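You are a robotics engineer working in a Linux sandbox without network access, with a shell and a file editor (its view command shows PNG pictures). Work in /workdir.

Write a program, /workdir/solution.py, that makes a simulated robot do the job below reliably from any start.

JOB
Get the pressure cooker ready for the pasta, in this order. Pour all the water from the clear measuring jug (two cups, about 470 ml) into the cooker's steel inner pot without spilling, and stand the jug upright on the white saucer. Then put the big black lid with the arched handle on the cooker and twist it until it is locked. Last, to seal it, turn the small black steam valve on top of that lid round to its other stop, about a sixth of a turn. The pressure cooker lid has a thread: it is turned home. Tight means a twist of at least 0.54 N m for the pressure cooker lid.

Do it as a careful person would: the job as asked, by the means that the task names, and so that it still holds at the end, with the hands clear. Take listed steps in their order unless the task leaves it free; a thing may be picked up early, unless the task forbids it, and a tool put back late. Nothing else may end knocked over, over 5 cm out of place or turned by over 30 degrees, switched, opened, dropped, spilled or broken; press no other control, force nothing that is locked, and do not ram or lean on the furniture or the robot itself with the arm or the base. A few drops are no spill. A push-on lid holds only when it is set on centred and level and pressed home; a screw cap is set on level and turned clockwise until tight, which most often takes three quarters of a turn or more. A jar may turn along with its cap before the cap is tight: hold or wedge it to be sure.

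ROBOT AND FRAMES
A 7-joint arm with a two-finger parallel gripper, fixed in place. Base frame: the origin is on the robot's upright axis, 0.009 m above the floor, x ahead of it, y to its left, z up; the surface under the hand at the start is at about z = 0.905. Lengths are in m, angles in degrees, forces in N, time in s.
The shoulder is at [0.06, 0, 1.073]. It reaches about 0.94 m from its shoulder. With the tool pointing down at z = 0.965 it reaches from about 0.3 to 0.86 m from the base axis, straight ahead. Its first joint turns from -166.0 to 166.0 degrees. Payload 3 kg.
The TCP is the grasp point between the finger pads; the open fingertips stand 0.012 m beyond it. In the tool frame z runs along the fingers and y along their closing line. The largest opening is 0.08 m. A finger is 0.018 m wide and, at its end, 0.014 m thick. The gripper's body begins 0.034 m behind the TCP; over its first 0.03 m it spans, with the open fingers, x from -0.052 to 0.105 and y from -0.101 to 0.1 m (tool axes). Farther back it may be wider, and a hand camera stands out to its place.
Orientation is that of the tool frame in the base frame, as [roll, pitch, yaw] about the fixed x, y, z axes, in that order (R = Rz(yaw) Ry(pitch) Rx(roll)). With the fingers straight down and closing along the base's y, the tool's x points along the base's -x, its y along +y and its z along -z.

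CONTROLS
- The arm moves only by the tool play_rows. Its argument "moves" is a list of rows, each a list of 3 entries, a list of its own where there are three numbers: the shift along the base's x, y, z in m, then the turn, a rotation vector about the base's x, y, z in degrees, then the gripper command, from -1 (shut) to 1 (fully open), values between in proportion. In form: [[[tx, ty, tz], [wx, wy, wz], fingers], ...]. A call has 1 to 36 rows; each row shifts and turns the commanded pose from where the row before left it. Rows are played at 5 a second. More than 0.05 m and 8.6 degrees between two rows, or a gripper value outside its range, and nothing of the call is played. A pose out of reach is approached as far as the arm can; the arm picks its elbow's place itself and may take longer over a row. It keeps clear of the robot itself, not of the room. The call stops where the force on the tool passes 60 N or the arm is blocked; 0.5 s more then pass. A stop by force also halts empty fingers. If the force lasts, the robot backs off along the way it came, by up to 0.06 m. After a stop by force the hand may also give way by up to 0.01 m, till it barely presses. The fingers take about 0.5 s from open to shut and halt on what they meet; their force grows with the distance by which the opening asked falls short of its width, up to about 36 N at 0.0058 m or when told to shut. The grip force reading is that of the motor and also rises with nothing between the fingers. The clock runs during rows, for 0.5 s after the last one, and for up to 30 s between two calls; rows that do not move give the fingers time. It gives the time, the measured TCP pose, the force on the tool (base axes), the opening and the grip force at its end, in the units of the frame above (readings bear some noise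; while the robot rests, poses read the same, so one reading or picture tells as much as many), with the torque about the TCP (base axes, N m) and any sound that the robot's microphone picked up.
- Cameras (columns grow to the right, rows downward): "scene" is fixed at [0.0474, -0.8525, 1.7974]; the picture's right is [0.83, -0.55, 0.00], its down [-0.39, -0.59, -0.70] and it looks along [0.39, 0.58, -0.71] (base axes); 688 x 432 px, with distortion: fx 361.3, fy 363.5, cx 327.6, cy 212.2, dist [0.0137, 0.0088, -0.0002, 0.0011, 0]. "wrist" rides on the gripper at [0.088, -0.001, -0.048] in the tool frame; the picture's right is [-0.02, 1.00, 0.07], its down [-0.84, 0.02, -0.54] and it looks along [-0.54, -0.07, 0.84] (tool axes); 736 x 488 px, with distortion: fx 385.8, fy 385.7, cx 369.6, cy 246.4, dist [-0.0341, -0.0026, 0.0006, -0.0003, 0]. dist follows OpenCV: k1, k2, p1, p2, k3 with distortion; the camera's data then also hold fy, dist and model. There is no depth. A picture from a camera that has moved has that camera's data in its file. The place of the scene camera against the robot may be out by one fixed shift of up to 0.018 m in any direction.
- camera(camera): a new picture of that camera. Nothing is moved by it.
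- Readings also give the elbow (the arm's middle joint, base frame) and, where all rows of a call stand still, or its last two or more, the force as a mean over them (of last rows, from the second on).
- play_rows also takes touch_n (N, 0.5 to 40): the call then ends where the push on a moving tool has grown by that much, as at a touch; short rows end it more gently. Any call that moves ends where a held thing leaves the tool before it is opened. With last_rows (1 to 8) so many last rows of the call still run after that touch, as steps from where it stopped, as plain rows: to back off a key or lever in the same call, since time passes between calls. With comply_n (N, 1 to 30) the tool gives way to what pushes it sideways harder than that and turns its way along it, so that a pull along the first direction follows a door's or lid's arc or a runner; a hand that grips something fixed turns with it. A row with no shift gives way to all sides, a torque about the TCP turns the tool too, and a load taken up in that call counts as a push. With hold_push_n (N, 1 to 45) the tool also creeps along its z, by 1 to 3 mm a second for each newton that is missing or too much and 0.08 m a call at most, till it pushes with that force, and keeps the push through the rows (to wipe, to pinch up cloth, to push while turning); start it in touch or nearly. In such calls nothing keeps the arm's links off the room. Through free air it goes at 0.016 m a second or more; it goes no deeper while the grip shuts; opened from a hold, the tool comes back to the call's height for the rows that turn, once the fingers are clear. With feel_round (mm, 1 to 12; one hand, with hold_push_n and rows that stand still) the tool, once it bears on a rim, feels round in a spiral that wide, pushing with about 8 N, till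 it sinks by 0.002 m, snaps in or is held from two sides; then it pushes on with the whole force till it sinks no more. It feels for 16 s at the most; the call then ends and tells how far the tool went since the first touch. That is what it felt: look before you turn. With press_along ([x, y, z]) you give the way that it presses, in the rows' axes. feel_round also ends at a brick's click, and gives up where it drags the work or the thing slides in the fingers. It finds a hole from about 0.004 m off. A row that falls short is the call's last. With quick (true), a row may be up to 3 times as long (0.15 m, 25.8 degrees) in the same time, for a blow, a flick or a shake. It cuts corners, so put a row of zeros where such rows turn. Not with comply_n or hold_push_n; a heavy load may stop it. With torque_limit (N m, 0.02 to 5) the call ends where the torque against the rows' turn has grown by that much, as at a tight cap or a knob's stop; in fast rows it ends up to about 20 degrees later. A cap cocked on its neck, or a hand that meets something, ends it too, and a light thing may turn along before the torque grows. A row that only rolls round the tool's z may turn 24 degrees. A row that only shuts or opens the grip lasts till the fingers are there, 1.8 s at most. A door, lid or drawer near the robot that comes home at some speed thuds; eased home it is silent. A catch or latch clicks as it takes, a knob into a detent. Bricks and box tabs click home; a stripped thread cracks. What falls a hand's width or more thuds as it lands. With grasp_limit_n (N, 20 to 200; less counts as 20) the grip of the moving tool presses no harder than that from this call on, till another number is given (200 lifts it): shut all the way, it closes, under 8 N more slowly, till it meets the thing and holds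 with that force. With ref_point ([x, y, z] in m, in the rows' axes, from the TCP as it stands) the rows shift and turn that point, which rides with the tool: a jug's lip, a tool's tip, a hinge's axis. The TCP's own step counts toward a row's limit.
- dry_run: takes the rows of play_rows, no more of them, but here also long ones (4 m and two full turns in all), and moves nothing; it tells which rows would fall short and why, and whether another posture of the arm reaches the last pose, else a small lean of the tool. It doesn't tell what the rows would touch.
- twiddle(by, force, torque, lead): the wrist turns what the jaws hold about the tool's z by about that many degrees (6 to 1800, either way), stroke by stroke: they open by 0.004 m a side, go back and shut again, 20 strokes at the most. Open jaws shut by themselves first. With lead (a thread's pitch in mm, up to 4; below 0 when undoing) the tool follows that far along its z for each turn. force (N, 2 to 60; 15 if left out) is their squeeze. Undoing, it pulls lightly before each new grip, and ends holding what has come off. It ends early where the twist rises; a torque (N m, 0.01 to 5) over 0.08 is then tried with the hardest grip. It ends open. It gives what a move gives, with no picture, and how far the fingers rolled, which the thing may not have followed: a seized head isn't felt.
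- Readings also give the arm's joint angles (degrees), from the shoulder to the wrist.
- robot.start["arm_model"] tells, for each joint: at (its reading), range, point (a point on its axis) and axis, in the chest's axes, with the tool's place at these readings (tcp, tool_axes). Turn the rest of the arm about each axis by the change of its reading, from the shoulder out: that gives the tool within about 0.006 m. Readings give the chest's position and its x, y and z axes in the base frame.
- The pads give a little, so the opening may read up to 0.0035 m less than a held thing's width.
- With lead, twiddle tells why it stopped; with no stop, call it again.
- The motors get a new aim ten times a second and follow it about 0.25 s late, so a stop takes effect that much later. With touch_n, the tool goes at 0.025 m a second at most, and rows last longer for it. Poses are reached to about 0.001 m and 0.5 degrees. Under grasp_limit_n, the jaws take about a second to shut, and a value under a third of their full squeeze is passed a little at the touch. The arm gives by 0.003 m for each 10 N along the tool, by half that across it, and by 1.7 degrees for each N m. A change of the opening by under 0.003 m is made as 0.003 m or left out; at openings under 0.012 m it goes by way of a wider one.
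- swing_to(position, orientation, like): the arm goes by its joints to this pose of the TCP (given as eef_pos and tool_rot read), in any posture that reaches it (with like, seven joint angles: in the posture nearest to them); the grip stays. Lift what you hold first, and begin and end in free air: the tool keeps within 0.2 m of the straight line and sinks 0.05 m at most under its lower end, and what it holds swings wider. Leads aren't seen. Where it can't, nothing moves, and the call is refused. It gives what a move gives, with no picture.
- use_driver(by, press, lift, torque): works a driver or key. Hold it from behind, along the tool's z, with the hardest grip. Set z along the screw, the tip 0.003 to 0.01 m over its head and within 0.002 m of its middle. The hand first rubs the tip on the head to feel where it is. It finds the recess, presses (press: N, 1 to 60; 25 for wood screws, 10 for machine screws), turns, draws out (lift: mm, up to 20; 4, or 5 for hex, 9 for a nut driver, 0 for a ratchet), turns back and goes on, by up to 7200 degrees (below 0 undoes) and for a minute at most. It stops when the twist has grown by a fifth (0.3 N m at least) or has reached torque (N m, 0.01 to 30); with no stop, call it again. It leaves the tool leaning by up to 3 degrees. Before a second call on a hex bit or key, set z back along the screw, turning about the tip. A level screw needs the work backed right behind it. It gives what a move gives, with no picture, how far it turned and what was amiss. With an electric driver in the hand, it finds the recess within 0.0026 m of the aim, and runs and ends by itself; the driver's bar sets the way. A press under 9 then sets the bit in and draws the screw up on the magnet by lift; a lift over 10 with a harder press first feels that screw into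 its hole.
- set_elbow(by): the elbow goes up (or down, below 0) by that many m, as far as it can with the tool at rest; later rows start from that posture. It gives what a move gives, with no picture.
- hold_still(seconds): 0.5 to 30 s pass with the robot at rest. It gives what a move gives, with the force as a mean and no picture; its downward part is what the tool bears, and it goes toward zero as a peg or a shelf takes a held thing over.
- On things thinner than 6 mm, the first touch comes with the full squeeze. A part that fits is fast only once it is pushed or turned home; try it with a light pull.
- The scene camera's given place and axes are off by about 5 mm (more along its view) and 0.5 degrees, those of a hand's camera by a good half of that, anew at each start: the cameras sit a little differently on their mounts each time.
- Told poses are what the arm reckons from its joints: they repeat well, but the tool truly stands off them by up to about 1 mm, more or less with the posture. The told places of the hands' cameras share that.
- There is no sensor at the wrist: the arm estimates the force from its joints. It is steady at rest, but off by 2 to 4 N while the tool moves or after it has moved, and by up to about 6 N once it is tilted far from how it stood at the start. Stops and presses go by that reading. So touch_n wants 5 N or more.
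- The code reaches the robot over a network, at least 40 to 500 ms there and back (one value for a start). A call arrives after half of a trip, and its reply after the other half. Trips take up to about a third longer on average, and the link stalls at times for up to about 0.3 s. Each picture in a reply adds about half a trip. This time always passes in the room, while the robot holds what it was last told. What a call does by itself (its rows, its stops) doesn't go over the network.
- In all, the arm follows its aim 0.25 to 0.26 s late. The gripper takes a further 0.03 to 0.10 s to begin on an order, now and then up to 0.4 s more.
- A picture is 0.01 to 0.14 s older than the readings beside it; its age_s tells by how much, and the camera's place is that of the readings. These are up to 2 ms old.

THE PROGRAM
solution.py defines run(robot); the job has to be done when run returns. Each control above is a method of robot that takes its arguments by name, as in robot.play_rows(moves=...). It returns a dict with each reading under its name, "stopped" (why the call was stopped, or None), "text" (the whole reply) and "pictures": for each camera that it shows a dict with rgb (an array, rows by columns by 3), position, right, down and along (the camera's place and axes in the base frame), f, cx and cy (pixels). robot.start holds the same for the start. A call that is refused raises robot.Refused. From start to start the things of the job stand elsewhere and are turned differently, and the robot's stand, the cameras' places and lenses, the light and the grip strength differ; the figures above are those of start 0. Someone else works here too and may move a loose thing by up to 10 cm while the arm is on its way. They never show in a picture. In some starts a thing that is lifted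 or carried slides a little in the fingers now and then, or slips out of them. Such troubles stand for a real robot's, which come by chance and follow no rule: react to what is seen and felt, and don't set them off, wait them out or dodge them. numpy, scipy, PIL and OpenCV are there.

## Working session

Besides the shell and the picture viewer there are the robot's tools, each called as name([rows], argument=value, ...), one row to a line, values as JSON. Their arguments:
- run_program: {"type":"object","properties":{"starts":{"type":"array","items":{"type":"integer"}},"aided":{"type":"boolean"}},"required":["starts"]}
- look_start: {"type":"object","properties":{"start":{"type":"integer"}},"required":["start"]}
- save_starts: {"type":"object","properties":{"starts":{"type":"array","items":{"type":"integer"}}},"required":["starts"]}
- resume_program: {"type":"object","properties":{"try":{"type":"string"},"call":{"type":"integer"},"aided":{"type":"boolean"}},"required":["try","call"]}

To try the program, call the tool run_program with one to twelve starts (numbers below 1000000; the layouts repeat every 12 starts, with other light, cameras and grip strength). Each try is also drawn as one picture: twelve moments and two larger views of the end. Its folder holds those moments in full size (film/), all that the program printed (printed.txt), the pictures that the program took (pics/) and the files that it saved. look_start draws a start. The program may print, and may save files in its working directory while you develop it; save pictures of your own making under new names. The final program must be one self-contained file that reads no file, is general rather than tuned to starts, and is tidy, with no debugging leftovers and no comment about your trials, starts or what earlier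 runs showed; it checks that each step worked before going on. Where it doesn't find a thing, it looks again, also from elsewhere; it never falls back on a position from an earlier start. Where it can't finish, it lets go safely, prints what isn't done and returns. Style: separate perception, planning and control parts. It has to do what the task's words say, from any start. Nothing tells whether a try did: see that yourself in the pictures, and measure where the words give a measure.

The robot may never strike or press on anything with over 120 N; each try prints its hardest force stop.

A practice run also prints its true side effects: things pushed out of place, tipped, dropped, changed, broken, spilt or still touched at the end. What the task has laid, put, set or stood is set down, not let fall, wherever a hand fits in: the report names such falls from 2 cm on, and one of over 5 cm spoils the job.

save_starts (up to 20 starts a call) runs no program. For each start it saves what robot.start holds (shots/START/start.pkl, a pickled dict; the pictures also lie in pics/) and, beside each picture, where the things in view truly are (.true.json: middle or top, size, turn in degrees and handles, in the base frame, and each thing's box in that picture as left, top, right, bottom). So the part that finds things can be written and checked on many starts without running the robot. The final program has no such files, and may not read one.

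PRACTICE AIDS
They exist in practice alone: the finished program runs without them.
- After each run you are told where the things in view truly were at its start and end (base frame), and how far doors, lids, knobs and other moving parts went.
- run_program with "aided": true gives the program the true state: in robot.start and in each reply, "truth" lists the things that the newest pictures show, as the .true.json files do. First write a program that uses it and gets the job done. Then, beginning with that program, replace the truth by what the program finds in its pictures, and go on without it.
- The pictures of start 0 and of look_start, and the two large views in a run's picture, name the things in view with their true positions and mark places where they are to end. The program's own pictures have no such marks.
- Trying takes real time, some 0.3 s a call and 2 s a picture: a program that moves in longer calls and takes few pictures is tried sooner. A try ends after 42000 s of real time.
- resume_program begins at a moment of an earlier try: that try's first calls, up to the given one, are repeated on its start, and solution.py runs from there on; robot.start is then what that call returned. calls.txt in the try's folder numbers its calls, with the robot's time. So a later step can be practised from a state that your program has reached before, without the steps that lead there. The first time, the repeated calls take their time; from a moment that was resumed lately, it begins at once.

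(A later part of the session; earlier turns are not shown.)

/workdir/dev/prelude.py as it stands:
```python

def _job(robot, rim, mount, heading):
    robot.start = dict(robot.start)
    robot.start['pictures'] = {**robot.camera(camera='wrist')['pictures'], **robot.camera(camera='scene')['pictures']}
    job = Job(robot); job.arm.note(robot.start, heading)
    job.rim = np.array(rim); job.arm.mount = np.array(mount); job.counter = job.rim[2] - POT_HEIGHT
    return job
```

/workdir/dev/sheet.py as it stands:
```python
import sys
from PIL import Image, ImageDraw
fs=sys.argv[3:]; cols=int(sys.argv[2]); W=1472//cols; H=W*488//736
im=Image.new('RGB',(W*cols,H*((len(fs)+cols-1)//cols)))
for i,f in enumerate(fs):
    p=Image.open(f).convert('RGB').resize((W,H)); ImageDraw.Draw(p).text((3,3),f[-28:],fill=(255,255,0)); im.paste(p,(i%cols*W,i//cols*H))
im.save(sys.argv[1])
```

run_program(starts=[49,50,51,52,53,54,55,56,57,58,59,60])

```text
start 49: the program ran to its end; ended at 221 s after 104 calls; force stops 0; side effects: none; picture: runs/035_start49/film.png
truly, at the start (base frame, m): measuring jug middle [0.353, -0.059, 0.982], turned 85.0 degrees; inner pot middle [0.486, 0.288, 1.065], turned -39.0 degrees; saucer middle [0.433, -0.239, 0.92], turned -170.0 degrees; pressure cooker middle [0.483, 0.285, 1.025], turned -39.0 degrees; steam valve middle [0.878, 0.098, 0.98], turned to 0.0 degrees (shut 0.0, open 60.0); open pasta box front flap middle [0.604, -0.217, 1.117], turned to 125.0 degrees (shut 0.0, open 185.0); open pasta box back flap middle [0.6, -0.286, 1.117], turned to 115.0 degrees (shut 0.0, open 185.0); lid middle [0.595, -0.406, 1.064], turned -117.0 degrees; open pasta box middle [0.602, -0.253, 1.002], turned 176.0 degrees
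truly, at the end (base frame, m): measuring jug middle [0.426, -0.219, 0.994], turned 112.0 degrees; saucer middle [0.434, -0.239, 0.92], turned -170.0 degrees; pressure cooker middle [0.483, 0.285, 1.025], turned -39.0 degrees; steam valve middle [0.472, 0.216, 1.202], turned to 60.0 degrees (shut 0.0, open 60.0); pressure cooker lid middle [0.486, 0.288, 1.185], turned -137.0 degrees; minus key middle [0.381, 0.221, 1.075], slid to -0.0 (shut 0.0, open 0.002); plus key middle [0.442, 0.171, 1.075], slid to -0.0 (shut 0.0, open 0.002); pressure key middle [0.384, 0.215, 1.04], slid to -0.0 (shut 0.0, open 0.002); saute key middle [0.407, 0.191, 1.04], slid to -0.0 (shut 0.0, open 0.002); warm key middle [0.436, 0.173, 1.04], slid to -0.0 (shut 0.0, open 0.002); stop key middle [0.393, 0.204, 1.014], slid to -0.0 (shut 0.0, open 0.002); start key middle [0.423, 0.18, 1.014], slid to -0.0 (shut 0.0, open 0.002)
truly, parts that move: steam valve turns from 0 (shut) to 60 (open) degrees: 0 at the start, 0 to 60 on the way, 60 at the end; open pasta box front flap turns from 0 (shut) to 185 (open) degrees: 125 at the start, 125 to 125 on the way, 125 at the end; open pasta box back flap turns from 0 (shut) to 185 (open) degrees: 115 at the start, 115 to 115 on the way, 115 at the end; minus key slides from 0 (shut) to 2 (open) mm: -0 at the start, -0 to -0 on the way, -0 at the end; plus key slides from 0 (shut) to 2 (open) mm: -0 at the start, -0 to -0 on the way, -0 at the end; pressure key slides from 0 (shut) to 2 (open) mm: -0 at the start, -0 to -0 on the way, -0 at the end; saute key slides from 0 (shut) to 2 (open) mm: -0 at the start, -0 to -0 on the way, -0 at the end; warm key slides from 0 (shut) to 2 (open) mm: -0 at the start, -0 to -0 on the way, -0 at the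 end
Done: find the cooker.
Done: find the saucer.
Done: pour the water into the pot.
Done: stand the jug on the saucer.
Done: put the lid on.
Done: twist the lid tight.
Done: turn the steam valve.
Done: take the hand away.

start 50: the program ran to its end; ended at 214 s after 107 calls; force stops 0; side effects: none; picture: runs/035_start50/film.png
truly, at the start (base frame, m): measuring jug middle [0.465, -0.118, 0.984], turned 136.0 degrees; inner pot middle [0.546, 0.184, 1.067], turned -45.0 degrees; saucer middle [0.315, -0.339, 0.921], turned -179.0 degrees; pressure cooker middle [0.543, 0.182, 1.026], turned -45.0 degrees; steam valve middle [0.916, -0.045, 0.982], turned to 0.0 degrees (shut 0.0, open 60.0); plus key middle [0.491, 0.072, 1.076], slid to -0.0 (shut 0.0, open 0.002); minus key middle [0.434, 0.128, 1.076], slid to -0.0 (shut 0.0, open 0.002); warm key middle [0.485, 0.075, 1.042], slid to -0.0 (shut 0.0, open 0.002); saute key middle [0.458, 0.096, 1.042], slid to -0.0 (shut 0.0, open 0.002); pressure key middle [0.437, 0.122, 1.042], slid to -0.0 (shut 0.0, open 0.002); start key middle [0.473, 0.083, 1.016], slid to -0.0 (shut 0.0, open 0.002); stop key middle [0.445, 0.111, 1.016], slid to -0.0 (shut 0.0, open 0.002); open pasta box front flap middle [0.573, -0.36, 1.119], turned to 125.0 degrees (shut 0.0, open 185.0)
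truly, at the end (base frame, m): measuring jug middle [0.309, -0.319, 0.995], turned 106.0 degrees; saucer middle [0.315, -0.339, 0.921], turned -179.0 degrees; pressure cooker middle [0.543, 0.182, 1.026], turned -45.0 degrees; steam valve middle [0.516, 0.118, 1.203], turned to 60.0 degrees (shut 0.0, open 60.0); pressure cooker lid middle [0.546, 0.184, 1.187], turned -150.0 degrees; minus key middle [0.435, 0.128, 1.076], slid to -0.0 (shut 0.0, open 0.002); plus key middle [0.491, 0.072, 1.076], slid to -0.0 (shut 0.0, open 0.002); pressure key middle [0.438, 0.122, 1.042], slid to -0.0 (shut 0.0, open 0.002); saute key middle [0.458, 0.096, 1.042], slid to -0.0 (shut 0.0, open 0.002); warm key middle [0.485, 0.076, 1.042], slid to -0.0 (shut 0.0, open 0.002); stop key middle [0.445, 0.111, 1.016], slid to -0.0 (shut 0.0, open 0.002); start key middle [0.473, 0.083, 1.016], slid to -0.0 (shut 0.0, open 0.002)
truly, parts that move: steam valve turns from 0 (shut) to 60 (open) degrees: 0 at the start, 0 to 60 on the way, 60 at the end; plus key slides from 0 (shut) to 2 (open) mm: -0 at the start, -0 to -0 on the way, -0 at the end; minus key slides from 0 (shut) to 2 (open) mm: -0 at the start, -0 to -0 on the way, -0 at the end; warm key slides from 0 (shut) to 2 (open) mm: -0 at the start, -0 to -0 on the way, -0 at the end; saute key slides from 0 (shut) to 2 (open) mm: -0 at the start, -0 to -0 on the way, -0 at the end; pressure key slides from 0 (shut) to 2 (open) mm: -0 at the start, -0 to -0 on the way, -0 at the end; start key slides from 0 (shut) to 2 (open) mm: -0 at the start, -0 to -0 on the way, -0 at the end; stop key slides from 0 (shut) to 2 (open) mm: -0 at the start, -0 to -0 on the way, -0 at the end
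Done: find the cooker.
Done: find the saucer.
Done: pour the water into the pot.
Done: stand the jug on the saucer.
Done: put the lid on.
Done: twist the lid tight.
Done: turn the steam valve.
Done: take the hand away.

start 51: the program ran to its end; ended at 241 s after 103 calls; force stops 0; side effects: none; picture: runs/035_start51/film.png
truly, at the start (base frame, m): measuring jug middle [0.357, -0.176, 0.984], turned -21.0 degrees; inner pot middle [0.504, 0.168, 1.066], turned -47.0 degrees; saucer middle [0.347, -0.347, 0.921], turned -92.0 degrees; pressure cooker middle [0.501, 0.166, 1.026], turned -47.0 degrees; steam valve middle [0.866, -0.075, 0.981], turned to 0.0 degrees (shut 0.0, open 60.0); open pasta box front flap middle [0.559, -0.345, 1.118], turned to 125.0 degrees (shut 0.0, open 185.0); open pasta box back flap middle [0.534, -0.409, 1.118], turned to 115.0 degrees (shut 0.0, open 185.0)
truly, at the end (base frame, m): measuring jug middle [0.34, -0.328, 0.995], turned 109.0 degrees; saucer middle [0.347, -0.347, 0.921], turned -91.0 degrees; pressure cooker middle [0.502, 0.166, 1.026], turned -47.0 degrees; steam valve middle [0.474, 0.102, 1.203], turned to 60.0 degrees (shut 0.0, open 60.0); pressure cooker lid middle [0.505, 0.168, 1.187], turned -151.0 degrees; minus key middle [0.391, 0.116, 1.076], slid to -0.0 (shut 0.0, open 0.002); plus key middle [0.445, 0.059, 1.076], slid to -0.0 (shut 0.0, open 0.002); pressure key middle [0.394, 0.111, 1.042], slid to -0.0 (shut 0.0, open 0.002); saute key middle [0.413, 0.083, 1.042], slid to -0.0 (shut 0.0, open 0.002); warm key middle [0.44, 0.062, 1.042], slid to -0.0 (shut 0.0, open 0.002); stop key middle [0.401, 0.098, 1.016], slid to -0.0 (shut 0.0, open 0.002);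 start key middle [0.428, 0.07, 1.016], slid to -0.0 (shut 0.0, open 0.002)
truly, parts that move: steam valve turns from 0 (shut) to 60 (open) degrees: 0 at the start, 0 to 60 on the way, 60 at the end; open pasta box front flap turns from 0 (shut) to 185 (open) degrees: 125 at the start, 125 to 125 on the way, 125 at the end; open pasta box back flap turns from 0 (shut) to 185 (open) degrees: 115 at the start, 115 to 115 on the way, 115 at the end; minus key slides from 0 (shut) to 2 (open) mm: -0 at the start, -0 to -0 on the way, -0 at the end; plus key slides from 0 (shut) to 2 (open) mm: -0 at the start, -0 to -0 on the way, -0 at the end; pressure key slides from 0 (shut) to 2 (open) mm: -0 at the start, -0 to -0 on the way, -0 at the end; saute key slides from 0 (shut) to 2 (open) mm: -0 at the start, -0 to -0 on the way, -0 at the end; warm key slides from 0 (shut) to 2 (open) mm: -0 at the start, -0 to -0 on the way, -0 at the end
Done: find the cooker.
Done: find the saucer.
Done: pour the water into the pot.
Done: stand the jug on the saucer.
Done: put the lid on.
Done: twist the lid tight.
Done: turn the steam valve.
Done: take the hand away.

start 52: the program ran to its end; ended at 216 s after 105 calls; force stops 0; side effects: none; picture: runs/035_start52/film.png
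truly, at the start (base frame, m): measuring jug middle [0.404, -0.112, 0.992], turned -41.0 degrees; inner pot middle [0.507, 0.203, 1.075], turned -40.0 degrees; saucer middle [0.433, -0.302, 0.93], turned -88.0 degrees; pressure cooker middle [0.504, 0.2, 1.035], turned -40.0 degrees; steam valve middle [0.894, 0.002, 0.99], turned to 0.0 degrees (shut 0.0, open 60.0)
truly, at the end (base frame, m): measuring jug middle [0.422, -0.284, 1.004], turned 122.0 degrees; saucer middle [0.433, -0.302, 0.93], turned -88.0 degrees; pressure cooker middle [0.504, 0.2, 1.035], turned -40.0 degrees; steam valve middle [0.481, 0.134, 1.212], turned to 60.0 degrees (shut 0.0, open 60.0); pressure cooker lid middle [0.507, 0.203, 1.195], turned -147.0 degrees; minus key middle [0.4, 0.138, 1.085], slid to -0.0 (shut 0.0, open 0.002); plus key middle [0.46, 0.087, 1.085], slid to -0.0 (shut 0.0, open 0.002); pressure key middle [0.403, 0.133, 1.05], slid to -0.0 (shut 0.0, open 0.002); saute key middle [0.426, 0.108, 1.05], slid to -0.0 (shut 0.0, open 0.002); warm key middle [0.454, 0.089, 1.05], slid to -0.0 (shut 0.0, open 0.002); stop key middle [0.412, 0.121, 1.024], slid to -0.0 (shut 0.0, open 0.002); start key middle [0.442, 0.096, 1.024], slid to -0.0 (shut 0.0, open 0.002)
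truly, parts that move: steam valve turns from 0 (shut) to 60 (open) degrees: 0 at the start, 0 to 60 on the way, 60 at the end; minus key slides from 0 (shut) to 2 (open) mm: -0 at the start, -0 to -0 on the way, -0 at the end; plus key slides from 0 (shut) to 2 (open) mm: -0 at the start, -0 to -0 on the way, -0 at the end; pressure key slides from 0 (shut) to 2 (open) mm: -0 at the start, -0 to -0 on the way, -0 at the end; saute key slides from 0 (shut) to 2 (open) mm: -0 at the start, -0 to -0 on the way, -0 at the end; warm key slides from 0 (shut) to 2 (open) mm: -0 at the start, -0 to -0 on the way, -0 at the end; stop key slides from 0 (shut) to 2 (open) mm: -0 at the start, -0 to -0 on the way, -0 at the end; start key slides from 0 (shut) to 2 (open) mm: -0 at the start, -0 to -0 on the way, -0 at the end
Done: find the cooker.
Done: find the saucer.
Done: pour the water into the pot.
Done: stand the jug on the saucer.
Done: put the lid on.
Done: twist the lid tight.
Done: turn the steam valve.
Done: take the hand away.

start 53: the program ran to its end; ended at 359 s after 182 calls; force stops 0; side effects: spilled 8 ml or g; picture: runs/035_start53/film.png
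truly, at the start (base frame, m): measuring jug middle [0.31, -0.22, 0.981], turned -170.0 degrees; inner pot middle [0.515, 0.109, 1.064], turned -44.0 degrees; saucer middle [0.387, -0.414, 0.919], turned -89.0 degrees; pressure cooker middle [0.512, 0.106, 1.024], turned -44.0 degrees; steam valve middle [0.889, -0.114, 0.979], turned to 0.0 degrees (shut 0.0, open 60.0); minus key middle [0.404, 0.051, 1.074], slid to -0.0 (shut 0.0, open 0.002); plus key middle [0.462, -0.004, 1.074], slid to -0.0 (shut 0.0, open 0.002); pressure key middle [0.408, 0.045, 1.039], slid to -0.0 (shut 0.0, open 0.002); saute key middle [0.429, 0.019, 1.039], slid to -0.0 (shut 0.0, open 0.002); warm key middle [0.456, -0.001, 1.039], slid to -0.0 (shut 0.0, open 0.002); stop key middle [0.415, 0.033, 1.013], slid to -0.0 (shut 0.0, open 0.002); start key middle [0.444, 0.006, 1.013], slid to -0.0 (shut 0.0, open 0.002)
truly, at the end (base frame, m): measuring jug middle [0.381, -0.396, 0.993], turned 108.0 degrees; saucer middle [0.387, -0.415, 0.919], turned -88.0 degrees; pressure cooker middle [0.512, 0.106, 1.024], turned -44.0 degrees; steam valve middle [0.476, 0.047, 1.201], turned to 60.0 degrees (shut 0.0, open 60.0); pressure cooker lid middle [0.515, 0.109, 1.184], turned -158.0 degrees; minus key middle [0.404, 0.051, 1.074], slid to -0.0 (shut 0.0, open 0.002); plus key middle [0.461, -0.004, 1.074], slid to -0.0 (shut 0.0, open 0.002); pressure key middle [0.407, 0.045, 1.039], slid to -0.0 (shut 0.0, open 0.002); saute key middle [0.428, 0.019, 1.039], slid to -0.0 (shut 0.0, open 0.002); warm key middle [0.456, -0.001, 1.039], slid to -0.0 (shut 0.0, open 0.002); stop key middle [0.415, 0.033, 1.013], slid to -0.0 (shut 0.0, open 0.002); start key middle [0.444,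 0.006, 1.013], slid to -0.0 (shut 0.0, open 0.002)
truly, parts that move: steam valve turns from 0 (shut) to 60 (open) degrees: 0 at the start, 0 to 60 on the way, 60 at the end; minus key slides from 0 (shut) to 2 (open) mm: -0 at the start, -0 to -0 on the way, -0 at the end; plus key slides from 0 (shut) to 2 (open) mm: -0 at the start, -0 to -0 on the way, -0 at the end; pressure key slides from 0 (shut) to 2 (open) mm: -0 at the start, -0 to -0 on the way, -0 at the end; saute key slides from 0 (shut) to 2 (open) mm: -0 at the start, -0 to -0 on the way, -0 at the end; warm key slides from 0 (shut) to 2 (open) mm: -0 at the start, -0 to -0 on the way, -0 at the end; stop key slides from 0 (shut) to 2 (open) mm: -0 at the start, -0 to -0 on the way, -0 at the end; start key slides from 0 (shut) to 2 (open) mm: -0 at the start, -0 to -0 on the way, -0 at the end
Done: find the cooker.
Done: find the saucer.
Setback: stopped in row 17: the held thing left the tool; the commanded pose is now the measured one.
Setback: stopped in row 18: the held thing left the tool; the commanded pose is now the measured one.
Setback: stopped in row 19: the held thing left the tool; the commanded pose is now the measured one.
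Setback: stopped in row 6: the held thing left the tool; the commanded pose is now the measured one.
Done: pour the water into the pot.
Done: stand the jug on the saucer.
Done: put the lid on.
Done: twist the lid tight.
Done: turn the steam valve.
Done: take the hand away.

start 54: the program ran to its end; ended at 257 s after 122 calls; force stops 0; side effects: none; picture: runs/035_start54/film.png
truly, at the start (base frame, m): measuring jug middle [0.428, -0.131, 0.983], turned 159.0 degrees; inner pot middle [0.522, 0.154, 1.065], turned -48.0 degrees; saucer middle [0.388, -0.312, 0.92], turned 96.0 degrees; pressure cooker middle [0.519, 0.152, 1.025], turned -48.0 degrees; steam valve middle [0.88, -0.094, 0.98], turned to 0.0 degrees (shut 0.0, open 60.0); minus key middle [0.408, 0.104, 1.075], slid to -0.0 (shut 0.0, open 0.002); plus key middle [0.461, 0.045, 1.075], slid to -0.0 (shut 0.0, open 0.002)
truly, at the end (base frame, m): measuring jug middle [0.379, -0.295, 0.994], turned 116.0 degrees; saucer middle [0.388, -0.313, 0.92], turned 96.0 degrees; pressure cooker middle [0.519, 0.152, 1.025], turned -48.0 degrees; steam valve middle [0.489, 0.089, 1.202], turned to 60.0 degrees (shut 0.0, open 60.0); pressure cooker lid middle [0.522, 0.155, 1.186], turned -152.0 degrees; minus key middle [0.408, 0.104, 1.075], slid to -0.0 (shut 0.0, open 0.002); plus key middle [0.461, 0.046, 1.075], slid to -0.0 (shut 0.0, open 0.002); pressure key middle [0.41, 0.098, 1.041], slid to -0.0 (shut 0.0, open 0.002); saute key middle [0.43, 0.07, 1.041], slid to -0.0 (shut 0.0, open 0.002); warm key middle [0.455, 0.049, 1.041], slid to -0.0 (shut 0.0, open 0.002); stop key middle [0.418, 0.086, 1.015], slid to -0.0 (shut 0.0, open 0.002); start key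 middle [0.444, 0.057, 1.015], slid to -0.0 (shut 0.0, open 0.002)
truly, parts that move: steam valve turns from 0 (shut) to 60 (open) degrees: 0 at the start, 0 to 60 on the way, 60 at the end; minus key slides from 0 (shut) to 2 (open) mm: -0 at the start, -0 to -0 on the way, -0 at the end; plus key slides from 0 (shut) to 2 (open) mm: -0 at the start, -0 to -0 on the way, -0 at the end; pressure key slides from 0 (shut) to 2 (open) mm: -0 at the start, -0 to -0 on the way, -0 at the end; saute key slides from 0 (shut) to 2 (open) mm: -0 at the start, -0 to -0 on the way, -0 at the end; warm key slides from 0 (shut) to 2 (open) mm: -0 at the start, -0 to -0 on the way, -0 at the end; stop key slides from 0 (shut) to 2 (open) mm: -0 at the start, -0 to -0 on the way, -0 at the end; start key slides from 0 (shut) to 2 (open) mm: -0 at the start, -0 to -0 on the way, -0 at the end
Done: find the cooker.
Done: find the saucer.
Setback: stopped in row 17: the held thing left the tool; the commanded pose is now the measured one.
Done: pour the water into the pot.
Done: stand the jug on the saucer.
Done: put the lid on.
Done: twist the lid tight.
Done: turn the steam valve.
Done: take the hand away.

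start 55: the program ran to its end; ended at 219 s after 103 calls; force stops 0; side effects: none; picture: runs/035_start55/film.png
truly, at the start (base frame, m): measuring jug middle [0.451, -0.15, 0.99], turned -5.0 degrees; inner pot middle [0.518, 0.167, 1.073], turned -46.0 degrees; saucer middle [0.366, -0.332, 0.927], turned -176.0 degrees; pressure cooker middle [0.515, 0.164, 1.033], turned -46.0 degrees; steam valve middle [0.881, -0.074, 0.988], turned to 0.0 degrees (shut 0.0, open 60.0); open pasta box front flap middle [0.507, -0.367, 1.125], turned to 125.0 degrees (shut 0.0, open 185.0); open pasta box back flap middle [0.568, -0.398, 1.125], turned to 115.0 degrees (shut 0.0, open 185.0); lid middle [0.48, -0.585, 1.072], turned -94.0 degrees; open pasta box middle [0.539, -0.383, 1.01], turned -117.0 degrees
truly, at the end (base frame, m): measuring jug middle [0.359, -0.313, 1.001], turned 113.0 degrees; saucer middle [0.366, -0.331, 0.927], turned -176.0 degrees; pressure cooker middle [0.515, 0.165, 1.033], turned -47.0 degrees; steam valve middle [0.487, 0.101, 1.209], turned to 60.0 degrees (shut 0.0, open 60.0); pressure cooker lid middle [0.518, 0.167, 1.193], turned -151.0 degrees; minus key middle [0.405, 0.115, 1.082], slid to -0.0 (shut 0.0, open 0.002); plus key middle [0.459, 0.057, 1.082], slid to -0.0 (shut 0.0, open 0.002); pressure key middle [0.408, 0.109, 1.048], slid to -0.0 (shut 0.0, open 0.002); saute key middle [0.427, 0.082, 1.048], slid to -0.0 (shut 0.0, open 0.002); warm key middle [0.453, 0.061, 1.048], slid to -0.0 (shut 0.0, open 0.002); stop key middle [0.415, 0.097, 1.022], slid to -0.0 (shut 0.0, open 0.002); start key middle [0.442, 0.069, 1.022], slid to -0.0 (shut 0.0, open 0.002)
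truly, parts that move: steam valve turns from 0 (shut) to 60 (open) degrees: 0 at the start, 0 to 60 on the way, 60 at the end; open pasta box front flap turns from 0 (shut) to 185 (open) degrees: 125 at the start, 125 to 125 on the way, 125 at the end; open pasta box back flap turns from 0 (shut) to 185 (open) degrees: 115 at the start, 115 to 115 on the way, 115 at the end; plus key slides from 0 (shut) to 2 (open) mm: -0 at the start, -0 to -0 on the way, -0 at the end; pressure key slides from 0 (shut) to 2 (open) mm: -0 at the start, -0 to -0 on the way, -0 at the end; saute key slides from 0 (shut) to 2 (open) mm: -0 at the start, -0 to -0 on the way, -0 at the end; warm key slides from 0 (shut) to 2 (open) mm: -0 at the start, -0 to -0 on the way, -0 at the end; stop key slides from 0 (shut) to 2 (open) mm: -0 at the start, -0 to -0 on the way, -0 at the end
Done: find the cooker.
Done: find the saucer.
Done: pour the water into the pot.
Done: stand the jug on the saucer.
Done: put the lid on.
Done: twist the lid tight.
Done: turn the steam valve.
Done: take the hand away.

start 56: the program ran to its end; ended at 211 s after 98 calls; force stops 0; side effects: none; picture: runs/035_start56/film.png
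truly, at the start (base frame, m): measuring jug middle [0.251, -0.33, 0.994], turned -104.0 degrees; inner pot middle [0.554, -0.211, 1.077], turned -92.0 degrees; saucer middle [0.019, -0.397, 0.931], turned 43.0 degrees; pressure cooker middle [0.55, -0.211, 1.037], turned -92.0 degrees; steam valve middle [0.64, -0.638, 0.992], turned to 0.0 degrees (shut 0.0, open 60.0); plus key middle [0.434, -0.247, 1.086], slid to -0.0 (shut 0.0, open 0.002); minus key middle [0.437, -0.168, 1.086], slid to -0.0 (shut 0.0, open 0.002)
truly, at the end (base frame, m): measuring jug middle [0.029, -0.379, 1.005], turned 63.0 degrees; saucer middle [0.018, -0.397, 0.931], turned 43.0 degrees; pressure cooker middle [0.55, -0.211, 1.037], turned -92.0 degrees; steam valve middle [0.486, -0.238, 1.213], turned to 60.0 degrees (shut 0.0, open 60.0); pressure cooker lid middle [0.554, -0.212, 1.197], turned 165.0 degrees; minus key middle [0.437, -0.168, 1.086], slid to -0.0 (shut 0.0, open 0.002); plus key middle [0.434, -0.247, 1.086], slid to -0.0 (shut 0.0, open 0.002); pressure key middle [0.435, -0.174, 1.052], slid to -0.0 (shut 0.0, open 0.002); saute key middle [0.429, -0.207, 1.052], slid to -0.0 (shut 0.0, open 0.002); warm key middle [0.432, -0.241, 1.052], slid to -0.0 (shut 0.0, open 0.002); stop key middle [0.431, -0.188, 1.026], slid to -0.0 (shut 0.0, open 0.002); start key middle [0.43, -0.227, 1.026], slid to -0.0 (shut 0.0, open 0.002)
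truly, parts that move: steam valve turns from 0 (shut) to 60 (open) degrees: 0 at the start, 0 to 60 on the way, 60 at the end; plus key slides from 0 (shut) to 2 (open) mm: -0 at the start, -0 to -0 on the way, -0 at the end; minus key slides from 0 (shut) to 2 (open) mm: -0 at the start, -0 to -0 on the way, -0 at the end; pressure key slides from 0 (shut) to 2 (open) mm: -0 at the start, -0 to -0 on the way, -0 at the end; saute key slides from 0 (shut) to 2 (open) mm: -0 at the start, -0 to -0 on the way, -0 at the end; warm key slides from 0 (shut) to 2 (open) mm: -0 at the start, -0 to -0 on the way, -0 at the end; stop key slides from 0 (shut) to 2 (open) mm: -0 at the start, -0 to -0 on the way, -0 at the end; start key slides from 0 (shut) to 2 (open) mm: -0 at the start, -0 to -0 on the way, -0 at the end
Done: find the cooker.
Done: find the saucer.
Done: pour the water into the pot.
Done: stand the jug on the saucer.
Done: put the lid on.
Done: twist the lid tight.
Done: turn the steam valve.
Done: take the hand away.

start 57: the program ran to its end; ended at 217 s after 105 calls; force stops 0; side effects: none; picture: runs/035_start57/film.png
truly, at the start (base frame, m): measuring jug middle [0.436, -0.094, 0.989], turned 3.0 degrees; inner pot middle [0.53, 0.191, 1.071], turned -48.0 degrees; saucer middle [0.322, -0.292, 0.926], turned 161.0 degrees; pressure cooker middle [0.527, 0.189, 1.031], turned -48.0 degrees; steam valve middle [0.887, -0.059, 0.986], turned to 0.0 degrees (shut 0.0, open 60.0); plus key middle [0.468, 0.083, 1.081], slid to -0.0 (shut 0.0, open 0.002)
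truly, at the end (base frame, m): measuring jug middle [0.315, -0.273, 1.0], turned 111.0 degrees; saucer middle [0.323, -0.292, 0.926], turned 161.0 degrees; pressure cooker middle [0.527, 0.189, 1.031], turned -48.0 degrees; steam valve middle [0.501, 0.124, 1.208], turned to 60.0 degrees (shut 0.0, open 60.0); pressure cooker lid middle [0.53, 0.191, 1.192], turned -149.0 degrees; minus key middle [0.415, 0.142, 1.081], slid to -0.0 (shut 0.0, open 0.002); plus key middle [0.468, 0.083, 1.081], slid to -0.0 (shut 0.0, open 0.002); pressure key middle [0.418, 0.136, 1.047], slid to -0.0 (shut 0.0, open 0.002); saute key middle [0.437, 0.108, 1.047], slid to -0.0 (shut 0.0, open 0.002); warm key middle [0.463, 0.086, 1.047], slid to -0.0 (shut 0.0, open 0.002); stop key middle [0.425, 0.123, 1.021], slid to -0.0 (shut 0.0, open 0.002); start key middle [0.451, 0.094, 1.021], slid to -0.0 (shut 0.0, open 0.002)
truly, parts that move: steam valve turns from 0 (shut) to 60 (open) degrees: 0 at the start, 0 to 60 on the way, 60 at the end; plus key slides from 0 (shut) to 2 (open) mm: -0 at the start, -0 to -0 on the way, -0 at the end; minus key slides from 0 (shut) to 2 (open) mm: -0 at the start, -0 to -0 on the way, -0 at the end; pressure key slides from 0 (shut) to 2 (open) mm: -0 at the start, -0 to -0 on the way, -0 at the end; saute key slides from 0 (shut) to 2 (open) mm: -0 at the start, -0 to -0 on the way, -0 at the end; warm key slides from 0 (shut) to 2 (open) mm: -0 at the start, -0 to -0 on the way, -0 at the end; stop key slides from 0 (shut) to 2 (open) mm: -0 at the start, -0 to -0 on the way, -0 at the end; start key slides from 0 (shut) to 2 (open) mm: -0 at the start, -0 to -0 on the way, -0 at the end
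Done: find the cooker.
Done: find the saucer.
Done: pour the water into the pot.
Done: stand the jug on the saucer.
Done: put the lid on.
Done: twist the lid tight.
Done: turn the steam valve.
Done: take the hand away.

start 58: the program ran to its end; ended at 242 s after 104 calls; force stops 0; side effects: none; picture: runs/035_start58/film.png
truly, at the start (base frame, m): measuring jug middle [0.202, -0.344, 0.997], turned 67.0 degrees; inner pot middle [0.519, -0.2, 1.079], turned -88.0 degrees; saucer middle [0.065, -0.489, 0.934], turned -132.0 degrees; pressure cooker middle [0.515, -0.2, 1.039], turned -88.0 degrees; steam valve middle [0.635, -0.621, 0.994], turned to 0.0 degrees (shut 0.0, open 60.0); plus key middle [0.403, -0.245, 1.089], slid to -0.0 (shut 0.0, open 0.002); minus key middle [0.399, -0.166, 1.089], slid to -0.0 (shut 0.0, open 0.002); open pasta box front flap middle [0.186, -0.589, 1.131], turned to 125.0 degrees (shut 0.0, open 185.0); warm key middle [0.401, -0.239, 1.054], slid to -0.0 (shut 0.0, open 0.002); saute key middle [0.395, -0.206, 1.054], slid to -0.0 (shut 0.0, open 0.002); pressure key middle [0.398, -0.172, 1.054], slid to -0.0 (shut 0.0, open 0.002); start key middle [0.397, -0.225, 1.028], slid to -0.0 (shut 0.0, open 0.002)
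truly, at the end (base frame, m): measuring jug middle [0.072, -0.471, 1.008], turned 70.0 degrees; saucer middle [0.065, -0.49, 0.934], turned -133.0 degrees; pressure cooker middle [0.516, -0.2, 1.039], turned -88.0 degrees; steam valve middle [0.452, -0.227, 1.216], turned to 60.0 degrees (shut 0.0, open 60.0); pressure cooker lid middle [0.519, -0.2, 1.199], turned 166.0 degrees; minus key middle [0.4, -0.166, 1.089], slid to -0.0 (shut 0.0, open 0.002); plus key middle [0.403, -0.245, 1.089], slid to -0.0 (shut 0.0, open 0.002); pressure key middle [0.398, -0.172, 1.054], slid to -0.0 (shut 0.0, open 0.002); saute key middle [0.395, -0.206, 1.054], slid to -0.0 (shut 0.0, open 0.002); warm key middle [0.401, -0.239, 1.054], slid to -0.0 (shut 0.0, open 0.002); stop key middle [0.395, -0.186, 1.028], slid to -0.0 (shut 0.0, open 0.002); start key middle [0.397, -0.225, 1.028], slid to -0.0 (shut 0.0, open 0.002)
truly, parts that move: steam valve turns from 0 (shut) to 60 (open) degrees: 0 at the start, 0 to 60 on the way, 60 at the end; plus key slides from 0 (shut) to 2 (open) mm: -0 at the start, -0 to -0 on the way, -0 at the end; minus key slides from 0 (shut) to 2 (open) mm: -0 at the start, -0 to -0 on the way, -0 at the end; open pasta box front flap turns from 0 (shut) to 185 (open) degrees: 125 at the start, 125 to 125 on the way, 125 at the end; warm key slides from 0 (shut) to 2 (open) mm: -0 at the start, -0 to -0 on the way, -0 at the end; saute key slides from 0 (shut) to 2 (open) mm: -0 at the start, -0 to -0 on the way, -0 at the end; pressure key slides from 0 (shut) to 2 (open) mm: -0 at the start, -0 to -0 on the way, -0 at the end; start key slides from 0 (shut) to 2 (open) mm: -0 at the start, -0 to -0 on the way, -0 at the end
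Done: find the cooker.
Done: find the saucer.
Done: pour the water into the pot.
Done: stand the jug on the saucer.
Done: put the lid on.
Done: twist the lid tight.
Done: turn the steam valve.
Done: take the hand away.

start 59: the program ran to its end; ended at 233 s after 105 calls; force stops 0; side effects: none; picture: runs/035_start59/film.png
truly, at the start (base frame, m): measuring jug middle [0.18, -0.374, 0.984], turned 152.0 degrees; inner pot middle [0.534, -0.246, 1.067], turned -88.0 degrees; saucer middle [0.077, -0.532, 0.922], turned -133.0 degrees; pressure cooker middle [0.53, -0.246, 1.027], turned -88.0 degrees; steam valve middle [0.647, -0.667, 0.982], turned to 0.0 degrees (shut 0.0, open 60.0); open pasta box front flap middle [0.192, -0.652, 1.119], turned to 125.0 degrees (shut 0.0, open 185.0); plus key middle [0.417, -0.29, 1.077], slid to -0.0 (shut 0.0, open 0.002); minus key middle [0.414, -0.211, 1.077], slid to -0.0 (shut 0.0, open 0.002); warm key middle [0.415, -0.284, 1.042], slid to -0.0 (shut 0.0, open 0.002); saute key middle [0.409, -0.25, 1.042], slid to -0.0 (shut 0.0, open 0.002)
truly, at the end (base frame, m): measuring jug middle [0.084, -0.513, 0.996], turned 72.0 degrees; saucer middle [0.078, -0.532, 0.922], turned -134.0 degrees; pressure cooker middle [0.53, -0.246, 1.027], turned -88.0 degrees; steam valve middle [0.465, -0.268, 1.203], turned to 60.0 degrees (shut 0.0, open 60.0); pressure cooker lid middle [0.534, -0.246, 1.187], turned 162.0 degrees; minus key middle [0.414, -0.21, 1.077], slid to -0.0 (shut 0.0, open 0.002); plus key middle [0.417, -0.29, 1.077], slid to -0.0 (shut 0.0, open 0.002); pressure key middle [0.413, -0.217, 1.042], slid to -0.0 (shut 0.0, open 0.002); saute key middle [0.409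, -0.25, 1.042], slid to -0.0 (shut 0.0, open 0.002); warm key middle [0.415, -0.283, 1.042], slid to -0.0 (shut 0.0, open 0.002); stop key middle [0.41, -0.231, 1.016], slid to -0.0 (shut 0.0, open 0.002); start key middle [0.412, -0.27, 1.016], slid to -0.0 (shut 0.0, open 0.002)
truly, parts that move: steam valve turns from 0 (shut) to 60 (open) degrees: 0 at the start, 0 to 60 on the way, 60 at the end; open pasta box front flap turns from 0 (shut) to 185 (open) degrees: 125 at the start, 125 to 125 on the way, 125 at the end; plus key slides from 0 (shut) to 2 (open) mm: -0 at the start, -0 to -0 on the way, -0 at the end; minus key slides from 0 (shut) to 2 (open) mm: -0 at the start, -0 to -0 on the way, -0 at the end; warm key slides from 0 (shut) to 2 (open) mm: -0 at the start, -0 to -0 on the way, -0 at the end; saute key slides from 0 (shut) to 2 (open) mm: -0 at the start, -0 to -0 on the way, -0 at the end; pressure key slides from 0 (shut) to 2 (open) mm: -0 at the start, -0 to -0 on the way, -0 at the end; stop key slides from 0 (shut) to 2 (open) mm: -0 at the start, -0 to -0 on the way, -0 at the end
Done: find the cooker.
Done: find the saucer.
Done: pour the water into the pot.
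Done: stand the jug on the saucer.
Done: put the lid on.
Done: twist the lid tight.
Done: turn the steam valve.
Done: take the hand away.

start 60: the program ran to its end; ended at 211 s after 104 calls; force stops 0; side effects: none; picture: runs/035_start60/film.png
truly, at the start (base frame, m): measuring jug middle [0.216, -0.258, 0.977], turned 92.0 degrees; inner pot middle [0.59, -0.153, 1.06], turned -83.0 degrees; saucer middle [0.157, -0.474, 0.915], turned -128.0 degrees; pressure cooker middle [0.586, -0.153, 1.02], turned -83.0 degrees; steam valve middle [0.736, -0.564, 0.975], turned to 0.0 degrees (shut 0.0, open 60.0); minus key middle [0.467, -0.127, 1.07], slid to -0.0 (shut 0.0, open 0.002); pressure key middle [0.466, -0.134, 1.035], slid to -0.0 (shut 0.0, open 0.002); plus key middle [0.477, -0.206, 1.07], slid to -0.0 (shut 0.0, open 0.002); saute key middle [0.466, -0.167, 1.035], slid to -0.0 (shut 0.0, open 0.002); kettle plug middle [0.751, 0.285, 1.164], turned -38.0 degrees; stop key middle [0.465, -0.148, 1.009], slid to -0.0 (shut 0.0, open 0.002); warm key middle [0.474, -0.2, 1.035], slid to -0.0 (shut 0.0, open 0.002)
truly, at the end (base frame, m): measuring jug middle [0.16, -0.454, 0.989], turned 82.0 degrees; saucer middle [0.157, -0.475, 0.915], turned -129.0 degrees; pressure cooker middle [0.586, -0.153, 1.02], turned -84.0 degrees; steam valve middle [0.526, -0.188, 1.196], turned to 60.0 degrees (shut 0.0, open 60.0); pressure cooker lid middle [0.59, -0.153, 1.18], turned 173.0 degrees; minus key middle [0.468, -0.126, 1.07], slid to -0.0 (shut 0.0, open 0.002); plus key middle [0.477, -0.205, 1.07], slid to -0.0 (shut 0.0, open 0.002); pressure key middle [0.467, -0.133, 1.035], slid to -0.0 (shut 0.0, open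 0.002); saute key middle [0.466, -0.166, 1.035], slid to -0.0 (shut 0.0, open 0.002); warm key middle [0.474, -0.199, 1.035], slid to -0.0 (shut 0.0, open 0.002); stop key middle [0.465, -0.147, 1.009], slid to -0.0 (shut 0.0, open 0.002); start key middle [0.469, -0.186, 1.009], slid to -0.0 (shut 0.0, open 0.002)
truly, parts that move: steam valve turns from 0 (shut) to 60 (open) degrees: 0 at the start, 0 to 60 on the way, 60 at the end; minus key slides from 0 (shut) to 2 (open) mm: -0 at the start, -0 to -0 on the way, -0 at the end; pressure key slides from 0 (shut) to 2 (open) mm: -0 at the start, -0 to -0 on the way, -0 at the end; plus key slides from 0 (shut) to 2 (open) mm: -0 at the start, -0 to -0 on the way, -0 at the end; saute key slides from 0 (shut) to 2 (open) mm: -0 at the start, -0 to -0 on the way, -0 at the end; stop key slides from 0 (shut) to 2 (open) mm: -0 at the start, -0 to -0 on the way, -0 at the end; warm key slides from 0 (shut) to 2 (open) mm: -0 at the start, -0 to -0 on the way, -0 at the end; start key slides from 0 (shut) to 2 (open) mm: -0 at the start, -0 to -0 on the way, -0 at the end
Done: find the cooker.
Done: find the saucer.
Done: pour the water into the pot.
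Done: stand the jug on the saucer.
Done: put the lid on.
Done: twist the lid tight.
Done: turn the steam valve.
Done: take the hand away.
```

```bash
cd /workdir; cat runs/035_start53/calls.txt | sed -n 15,125p | awk '{printf "%s:%s:%s  ", $1,$2,substr($4,1,4)}'; echo; ls runs/035_start53/pics | grep png | tr '\n' ' '; echo; cat runs/035_start54/calls.txt | sed -n 15,55p | awk '{printf "%s:%s:%s  ", $1,$2,substr($4,1,4)}'; ls runs/035_start54/pics | grep png | tr '\n' ' '
```

```text
15:18.8:came  16:21.8:play  17:21.9:came  18:25.4:play  19:25.5:came  20:29.4:play  21:29.6:came  22:30.3:dry_  23:35.2:play  24:35.3:came  25:38.5:play  26:39.7:play  27:39.8:came  28:43.7:play  29:45.1:play  30:46.9:play  31:48.6:set_  32:53.7:play  33:53.8:came  34:56.8:play  35:56.9:came  36:60.3:play  37:60.4:came  38:64.3:play  39:64.5:came  40:65.2:dry_  41:65.3:dry_  42:65.5:dry_  43:65.6:dry_  44:65.7:dry_  45:69.9:play  46:70.0:came  47:73.4:play  48:74.8:play  49:75.0:came  50:79.1:play  51:80.5:play  52:82.3:play  53:83.7:set_  54:88.5:play  55:88.7:came  56:91.8:play  57:92.0:came  58:96.0:play  59:96.1:came  60:100.0:play  61:100.2:came  62:100.9:dry_  63:104.5:play  64:104.7:came  65:108.0:play  66:109.7:play  67:109.8:came  68:114.5:play  69:116.0:play  70:117.8:play  71:119.8:set_  72:125.2:play  73:125.4:came  74:128.3:play  75:128.4:came  76:131.8:play  77:132.0:came  78:136.4:play  79:136.5:came  80:137.2:dry_  81:140.1:play  82:140.2:came  83:143.4:play  84:144.6:play  85:144.7:came  86:149.3:play  87:151.0:play  88:152.4:play  89:154.1:play  90:155.2:set_  91:158.5:play  92:158.6:came  93:162.0:play  94:162.1:came  95:165.6:play  96:165.7:came  97:169.6:play  98:169.7:came  99:170.4:dry_  100:173.3:play  101:173.4:came  102:176.6:play  103:177.8:play  104:177.9:came  105:182.5:play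  106:189.6:play  107:189.7:came  108:195.8:play  109:201.9:play  110:202.0:came  111:202.5:came  112:207.2:play  113:207.3:came  114:207.5:came  115:210.8:play  116:217.5:play  117:224.1:play  118:225.5:play  119:228.2:hold  120:228.3:came  121:235.1:play  122:236.0:set_  123:236.2:came  124:242.9:play  125:243.0:came  
000_scene.png 000_wrist.png 003_wrist.png 006_wrist.png 008_wrist.png 011_wrist.png 014_wrist.png 018_wrist.png 020_wrist.png 023_wrist.png 025_wrist.png 029_wrist.png 032_wrist.png 040_wrist.png 042_wrist.png 045_wrist.png 047_wrist.png 055_wrist.png 059_wrist.png 067_wrist.png 069_wrist.png 072_wrist.png 074_wrist.png 078_wrist.png 081_wrist.png 089_wrist.png 091_wrist.png 094_wrist.png 096_wrist.png 100_wrist.png 103_wrist.png 112_wrist.png 114_wrist.png 116_wrist.png 119_wrist.png 122_wrist.png 125_wrist.png 129_wrist.png 133_wrist.png 134_scene.png 136_scene.png 137_wrist.png 144_wrist.png 148_wrist.png 150_wrist.png 152_wrist.png 159_wrist.png 163_wrist.png 164_scene.png 166_wrist.png 169_wrist.png 171_wrist.png 177_wrist.png 187_wrist.png 198_wrist.png 205_wrist.png 212_wrist.png 
15:19.0:came  16:22.1:play  17:22.2:came  18:25.6:play  19:25.8:came  20:29.7:play  21:29.8:came  22:30.5:dry_  23:35.0:play  24:39.4:play  25:39.5:came  26:42.6:play  27:43.9:play  28:44.0:came  29:47.9:play  30:49.3:play  31:51.9:play  32:54.1:set_  33:60.2:play  34:60.4:came  35:63.5:play  36:63.6:came  37:67.0:play  38:67.1:came  39:71.0:play  40:71.1:came  41:71.9:dry_  42:79.3:play  43:79.4:came  44:82.8:play  45:84.0:play  46:84.1:came  47:90.7:play  48:97.7:play  49:97.8:came  50:101.6:play  51:101.7:came  52:102.3:came  53:107.4:play  54:107.5:came  55:107.8:came  000_scene.png 000_wrist.png 003_wrist.png 006_wrist.png 008_wrist.png 011_wrist.png 014_wrist.png 018_wrist.png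 020_wrist.png 023_wrist.png 025_wrist.png 030_wrist.png 034_wrist.png 043_wrist.png 045_wrist.png 048_wrist.png 050_wrist.png 054_wrist.png 057_wrist.png 062_wrist.png 064_wrist.png 065_scene.png 067_scene.png 068_wrist.png 076_wrist.png 080_wrist.png 083_wrist.png 085_wrist.png 092_wrist.png 096_wrist.png 098_wrist.png 102_wrist.png 104_wrist.png 109_wrist.png 121_wrist.png 132_wrist.png 139_wrist.png 146_wrist.png 
```

View /workdir/runs/035_start53/film.png

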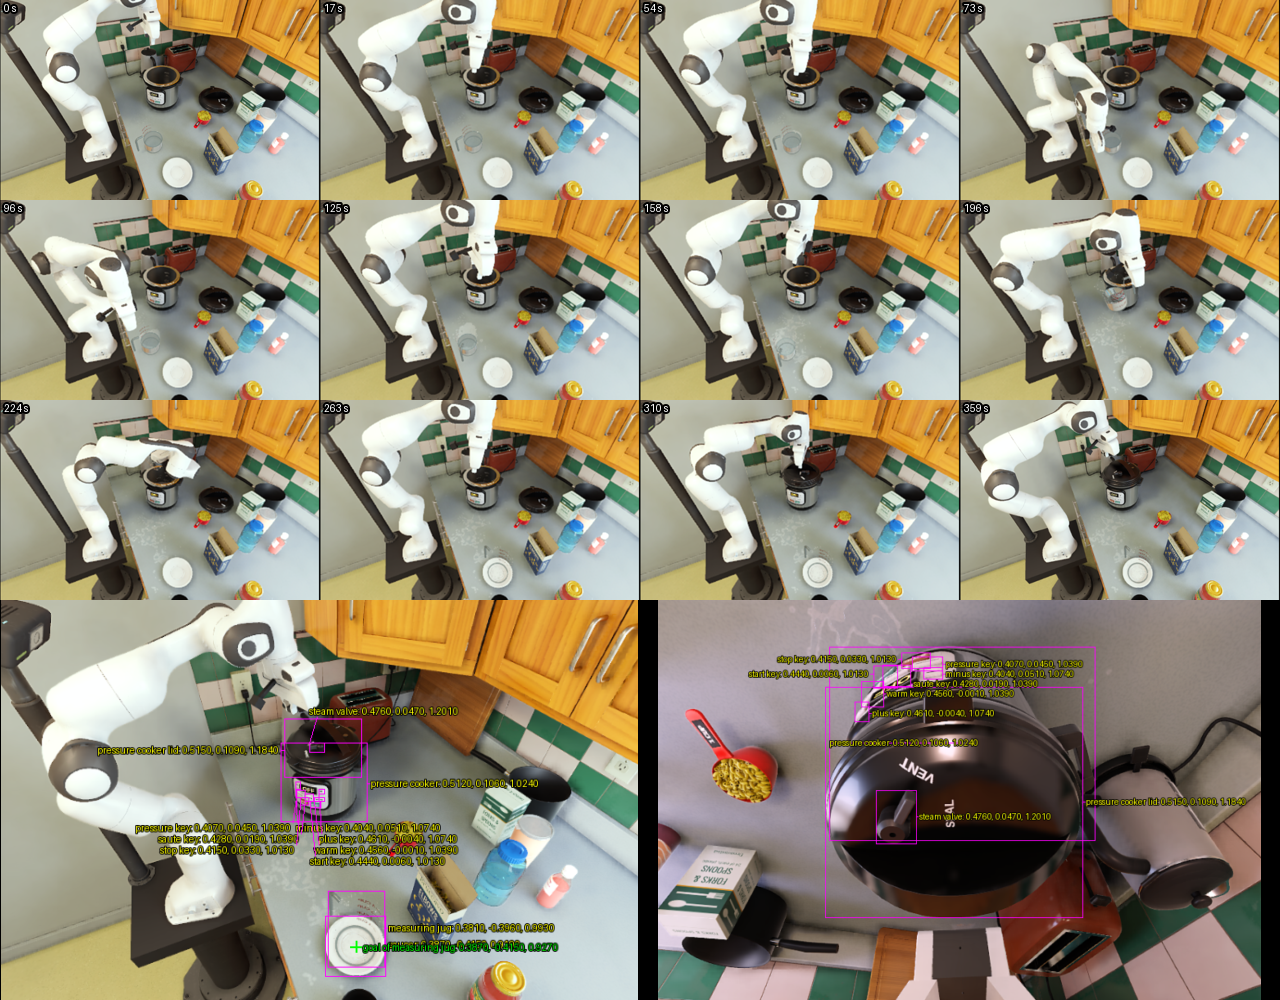

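```bash
cd /workdir && cat dev/prelude.py > dev/x11.py; cat >> dev/x11.py <<'EOF'

def _test(robot):
    print(robot.start['text'][:700])
    o = robot.hold_still(seconds=0.5)
    print(o['text'][:600])
    robot.camera(camera='wrist'); robot.camera(camera='scene')
EOF
dev/build dev/x11.py; python3 dev/sheet.py dev/s.png 3 runs/035_start53/pics/{032,059,081,103,125}_wrist.png runs/035_start54/pics/034_wrist.png
```

```text
1281 solution.py
```

resume_program(try="035_start53", call=28, aided=true)

```text
start 53: the program ran to its end; ended at 45 s after 3 calls; force stops 0; side effects: the hand isn't clear of measuring jug; picture: runs/036_start53/film.png
truly, at the start (base frame, m): measuring jug middle [0.31, -0.22, 0.981], turned -170.0 degrees; inner pot middle [0.515, 0.109, 1.064], turned -44.0 degrees; saucer middle [0.387, -0.414, 0.919], turned -89.0 degrees; pressure cooker middle [0.512, 0.106, 1.024], turned -44.0 degrees; steam valve middle [0.889, -0.114, 0.979], turned to 0.0 degrees (shut 0.0, open 60.0); minus key middle [0.404, 0.051, 1.074], slid to -0.0 (shut 0.0, open 0.002); plus key middle [0.462, -0.004, 1.074], slid to -0.0 (shut 0.0, open 0.002); pressure key middle [0.408, 0.045, 1.039], slid to -0.0 (shut 0.0, open 0.002); saute key middle [0.429, 0.019, 1.039], slid to -0.0 (shut 0.0, open 0.002); warm key middle [0.456, -0.001, 1.039], slid to -0.0 (shut 0.0, open 0.002); stop key middle [0.415, 0.033, 1.013], slid to -0.0 (shut 0.0, open 0.002); start key middle [0.444, 0.006, 1.013], slid to -0.0 (shut 0.0, open 0.002)
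truly, at the end (base frame, m): measuring jug middle [0.301, -0.219, 0.981], turned -179.0 degrees; inner pot middle [0.515, 0.109, 1.064], turned -44.0 degrees; saucer middle [0.387, -0.414, 0.919], turned -89.0 degrees; pressure cooker middle [0.512, 0.106, 1.024], turned -44.0 degrees; steam valve middle [0.889, -0.114, 0.979], turned to 0.0 degrees (shut 0.0, open 60.0); saute key middle [0.429, 0.019, 1.039], slid to -0.0 (shut 0.0, open 0.002); plus key middle [0.462, -0.004, 1.074], slid to -0.0 (shut 0.0, open 0.002); warm key middle [0.456, -0.001, 1.039], slid to -0.0 (shut 0.0, open 0.002); start key middle [0.444, 0.006, 1.013], slid to -0.0 (shut 0.0, open 0.002); stop key middle [0.415, 0.033, 1.013], slid to -0.0 (shut 0.0, open 0.002); pressure key middle [0.408, 0.045, 1.039], slid to -0.0 (shut 0.0, open 0.002); open pasta box front flap middle [0.551, -0.437, 1.116], turned to 125.0 degrees (shut 0.0, open 185.0); small black bowl middle [0.326, -0.561, 0.94], turned -128.0 degrees; open pasta box middle [0.587, -0.439, 1.001], turned -93.0 degrees; open pasta box back flap middle [0.619, -0.441, 1.116], turned to 115.0 degrees (shut 0.0, open 185.0); red measuring cup middle [0.654, -0.195, 0.939], turned -151.0 degrees
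truly, parts that move: steam valve turns from 0 (shut) to 60 (open) degrees: 0 at the start, 0 to 0 on the way, 0 at the end; minus key slides from 0 (shut) to 2 (open) mm: -0 at the start, -0 to -0 on the way, -0 at the end; plus key slides from 0 (shut) to 2 (open) mm: -0 at the start, -0 to -0 on the way, -0 at the end; pressure key slides from 0 (shut) to 2 (open) mm: -0 at the start, -0 to -0 on the way, -0 at the end; saute key slides from 0 (shut) to 2 (open) mm: -0 at the start, -0 to -0 on the way, -0 at the end; warm key slides from 0 (shut) to 2 (open) mm: -0 at the start, -0 to -0 on the way, -0 at the end; stop key slides from 0 (shut) to 2 (open) mm: -0 at the start, -0 to -0 on the way, -0 at the end; start key slides from 0 (shut) to 2 (open) mm: -0 at the start, -0 to -0 on the way, -0 at the end
```

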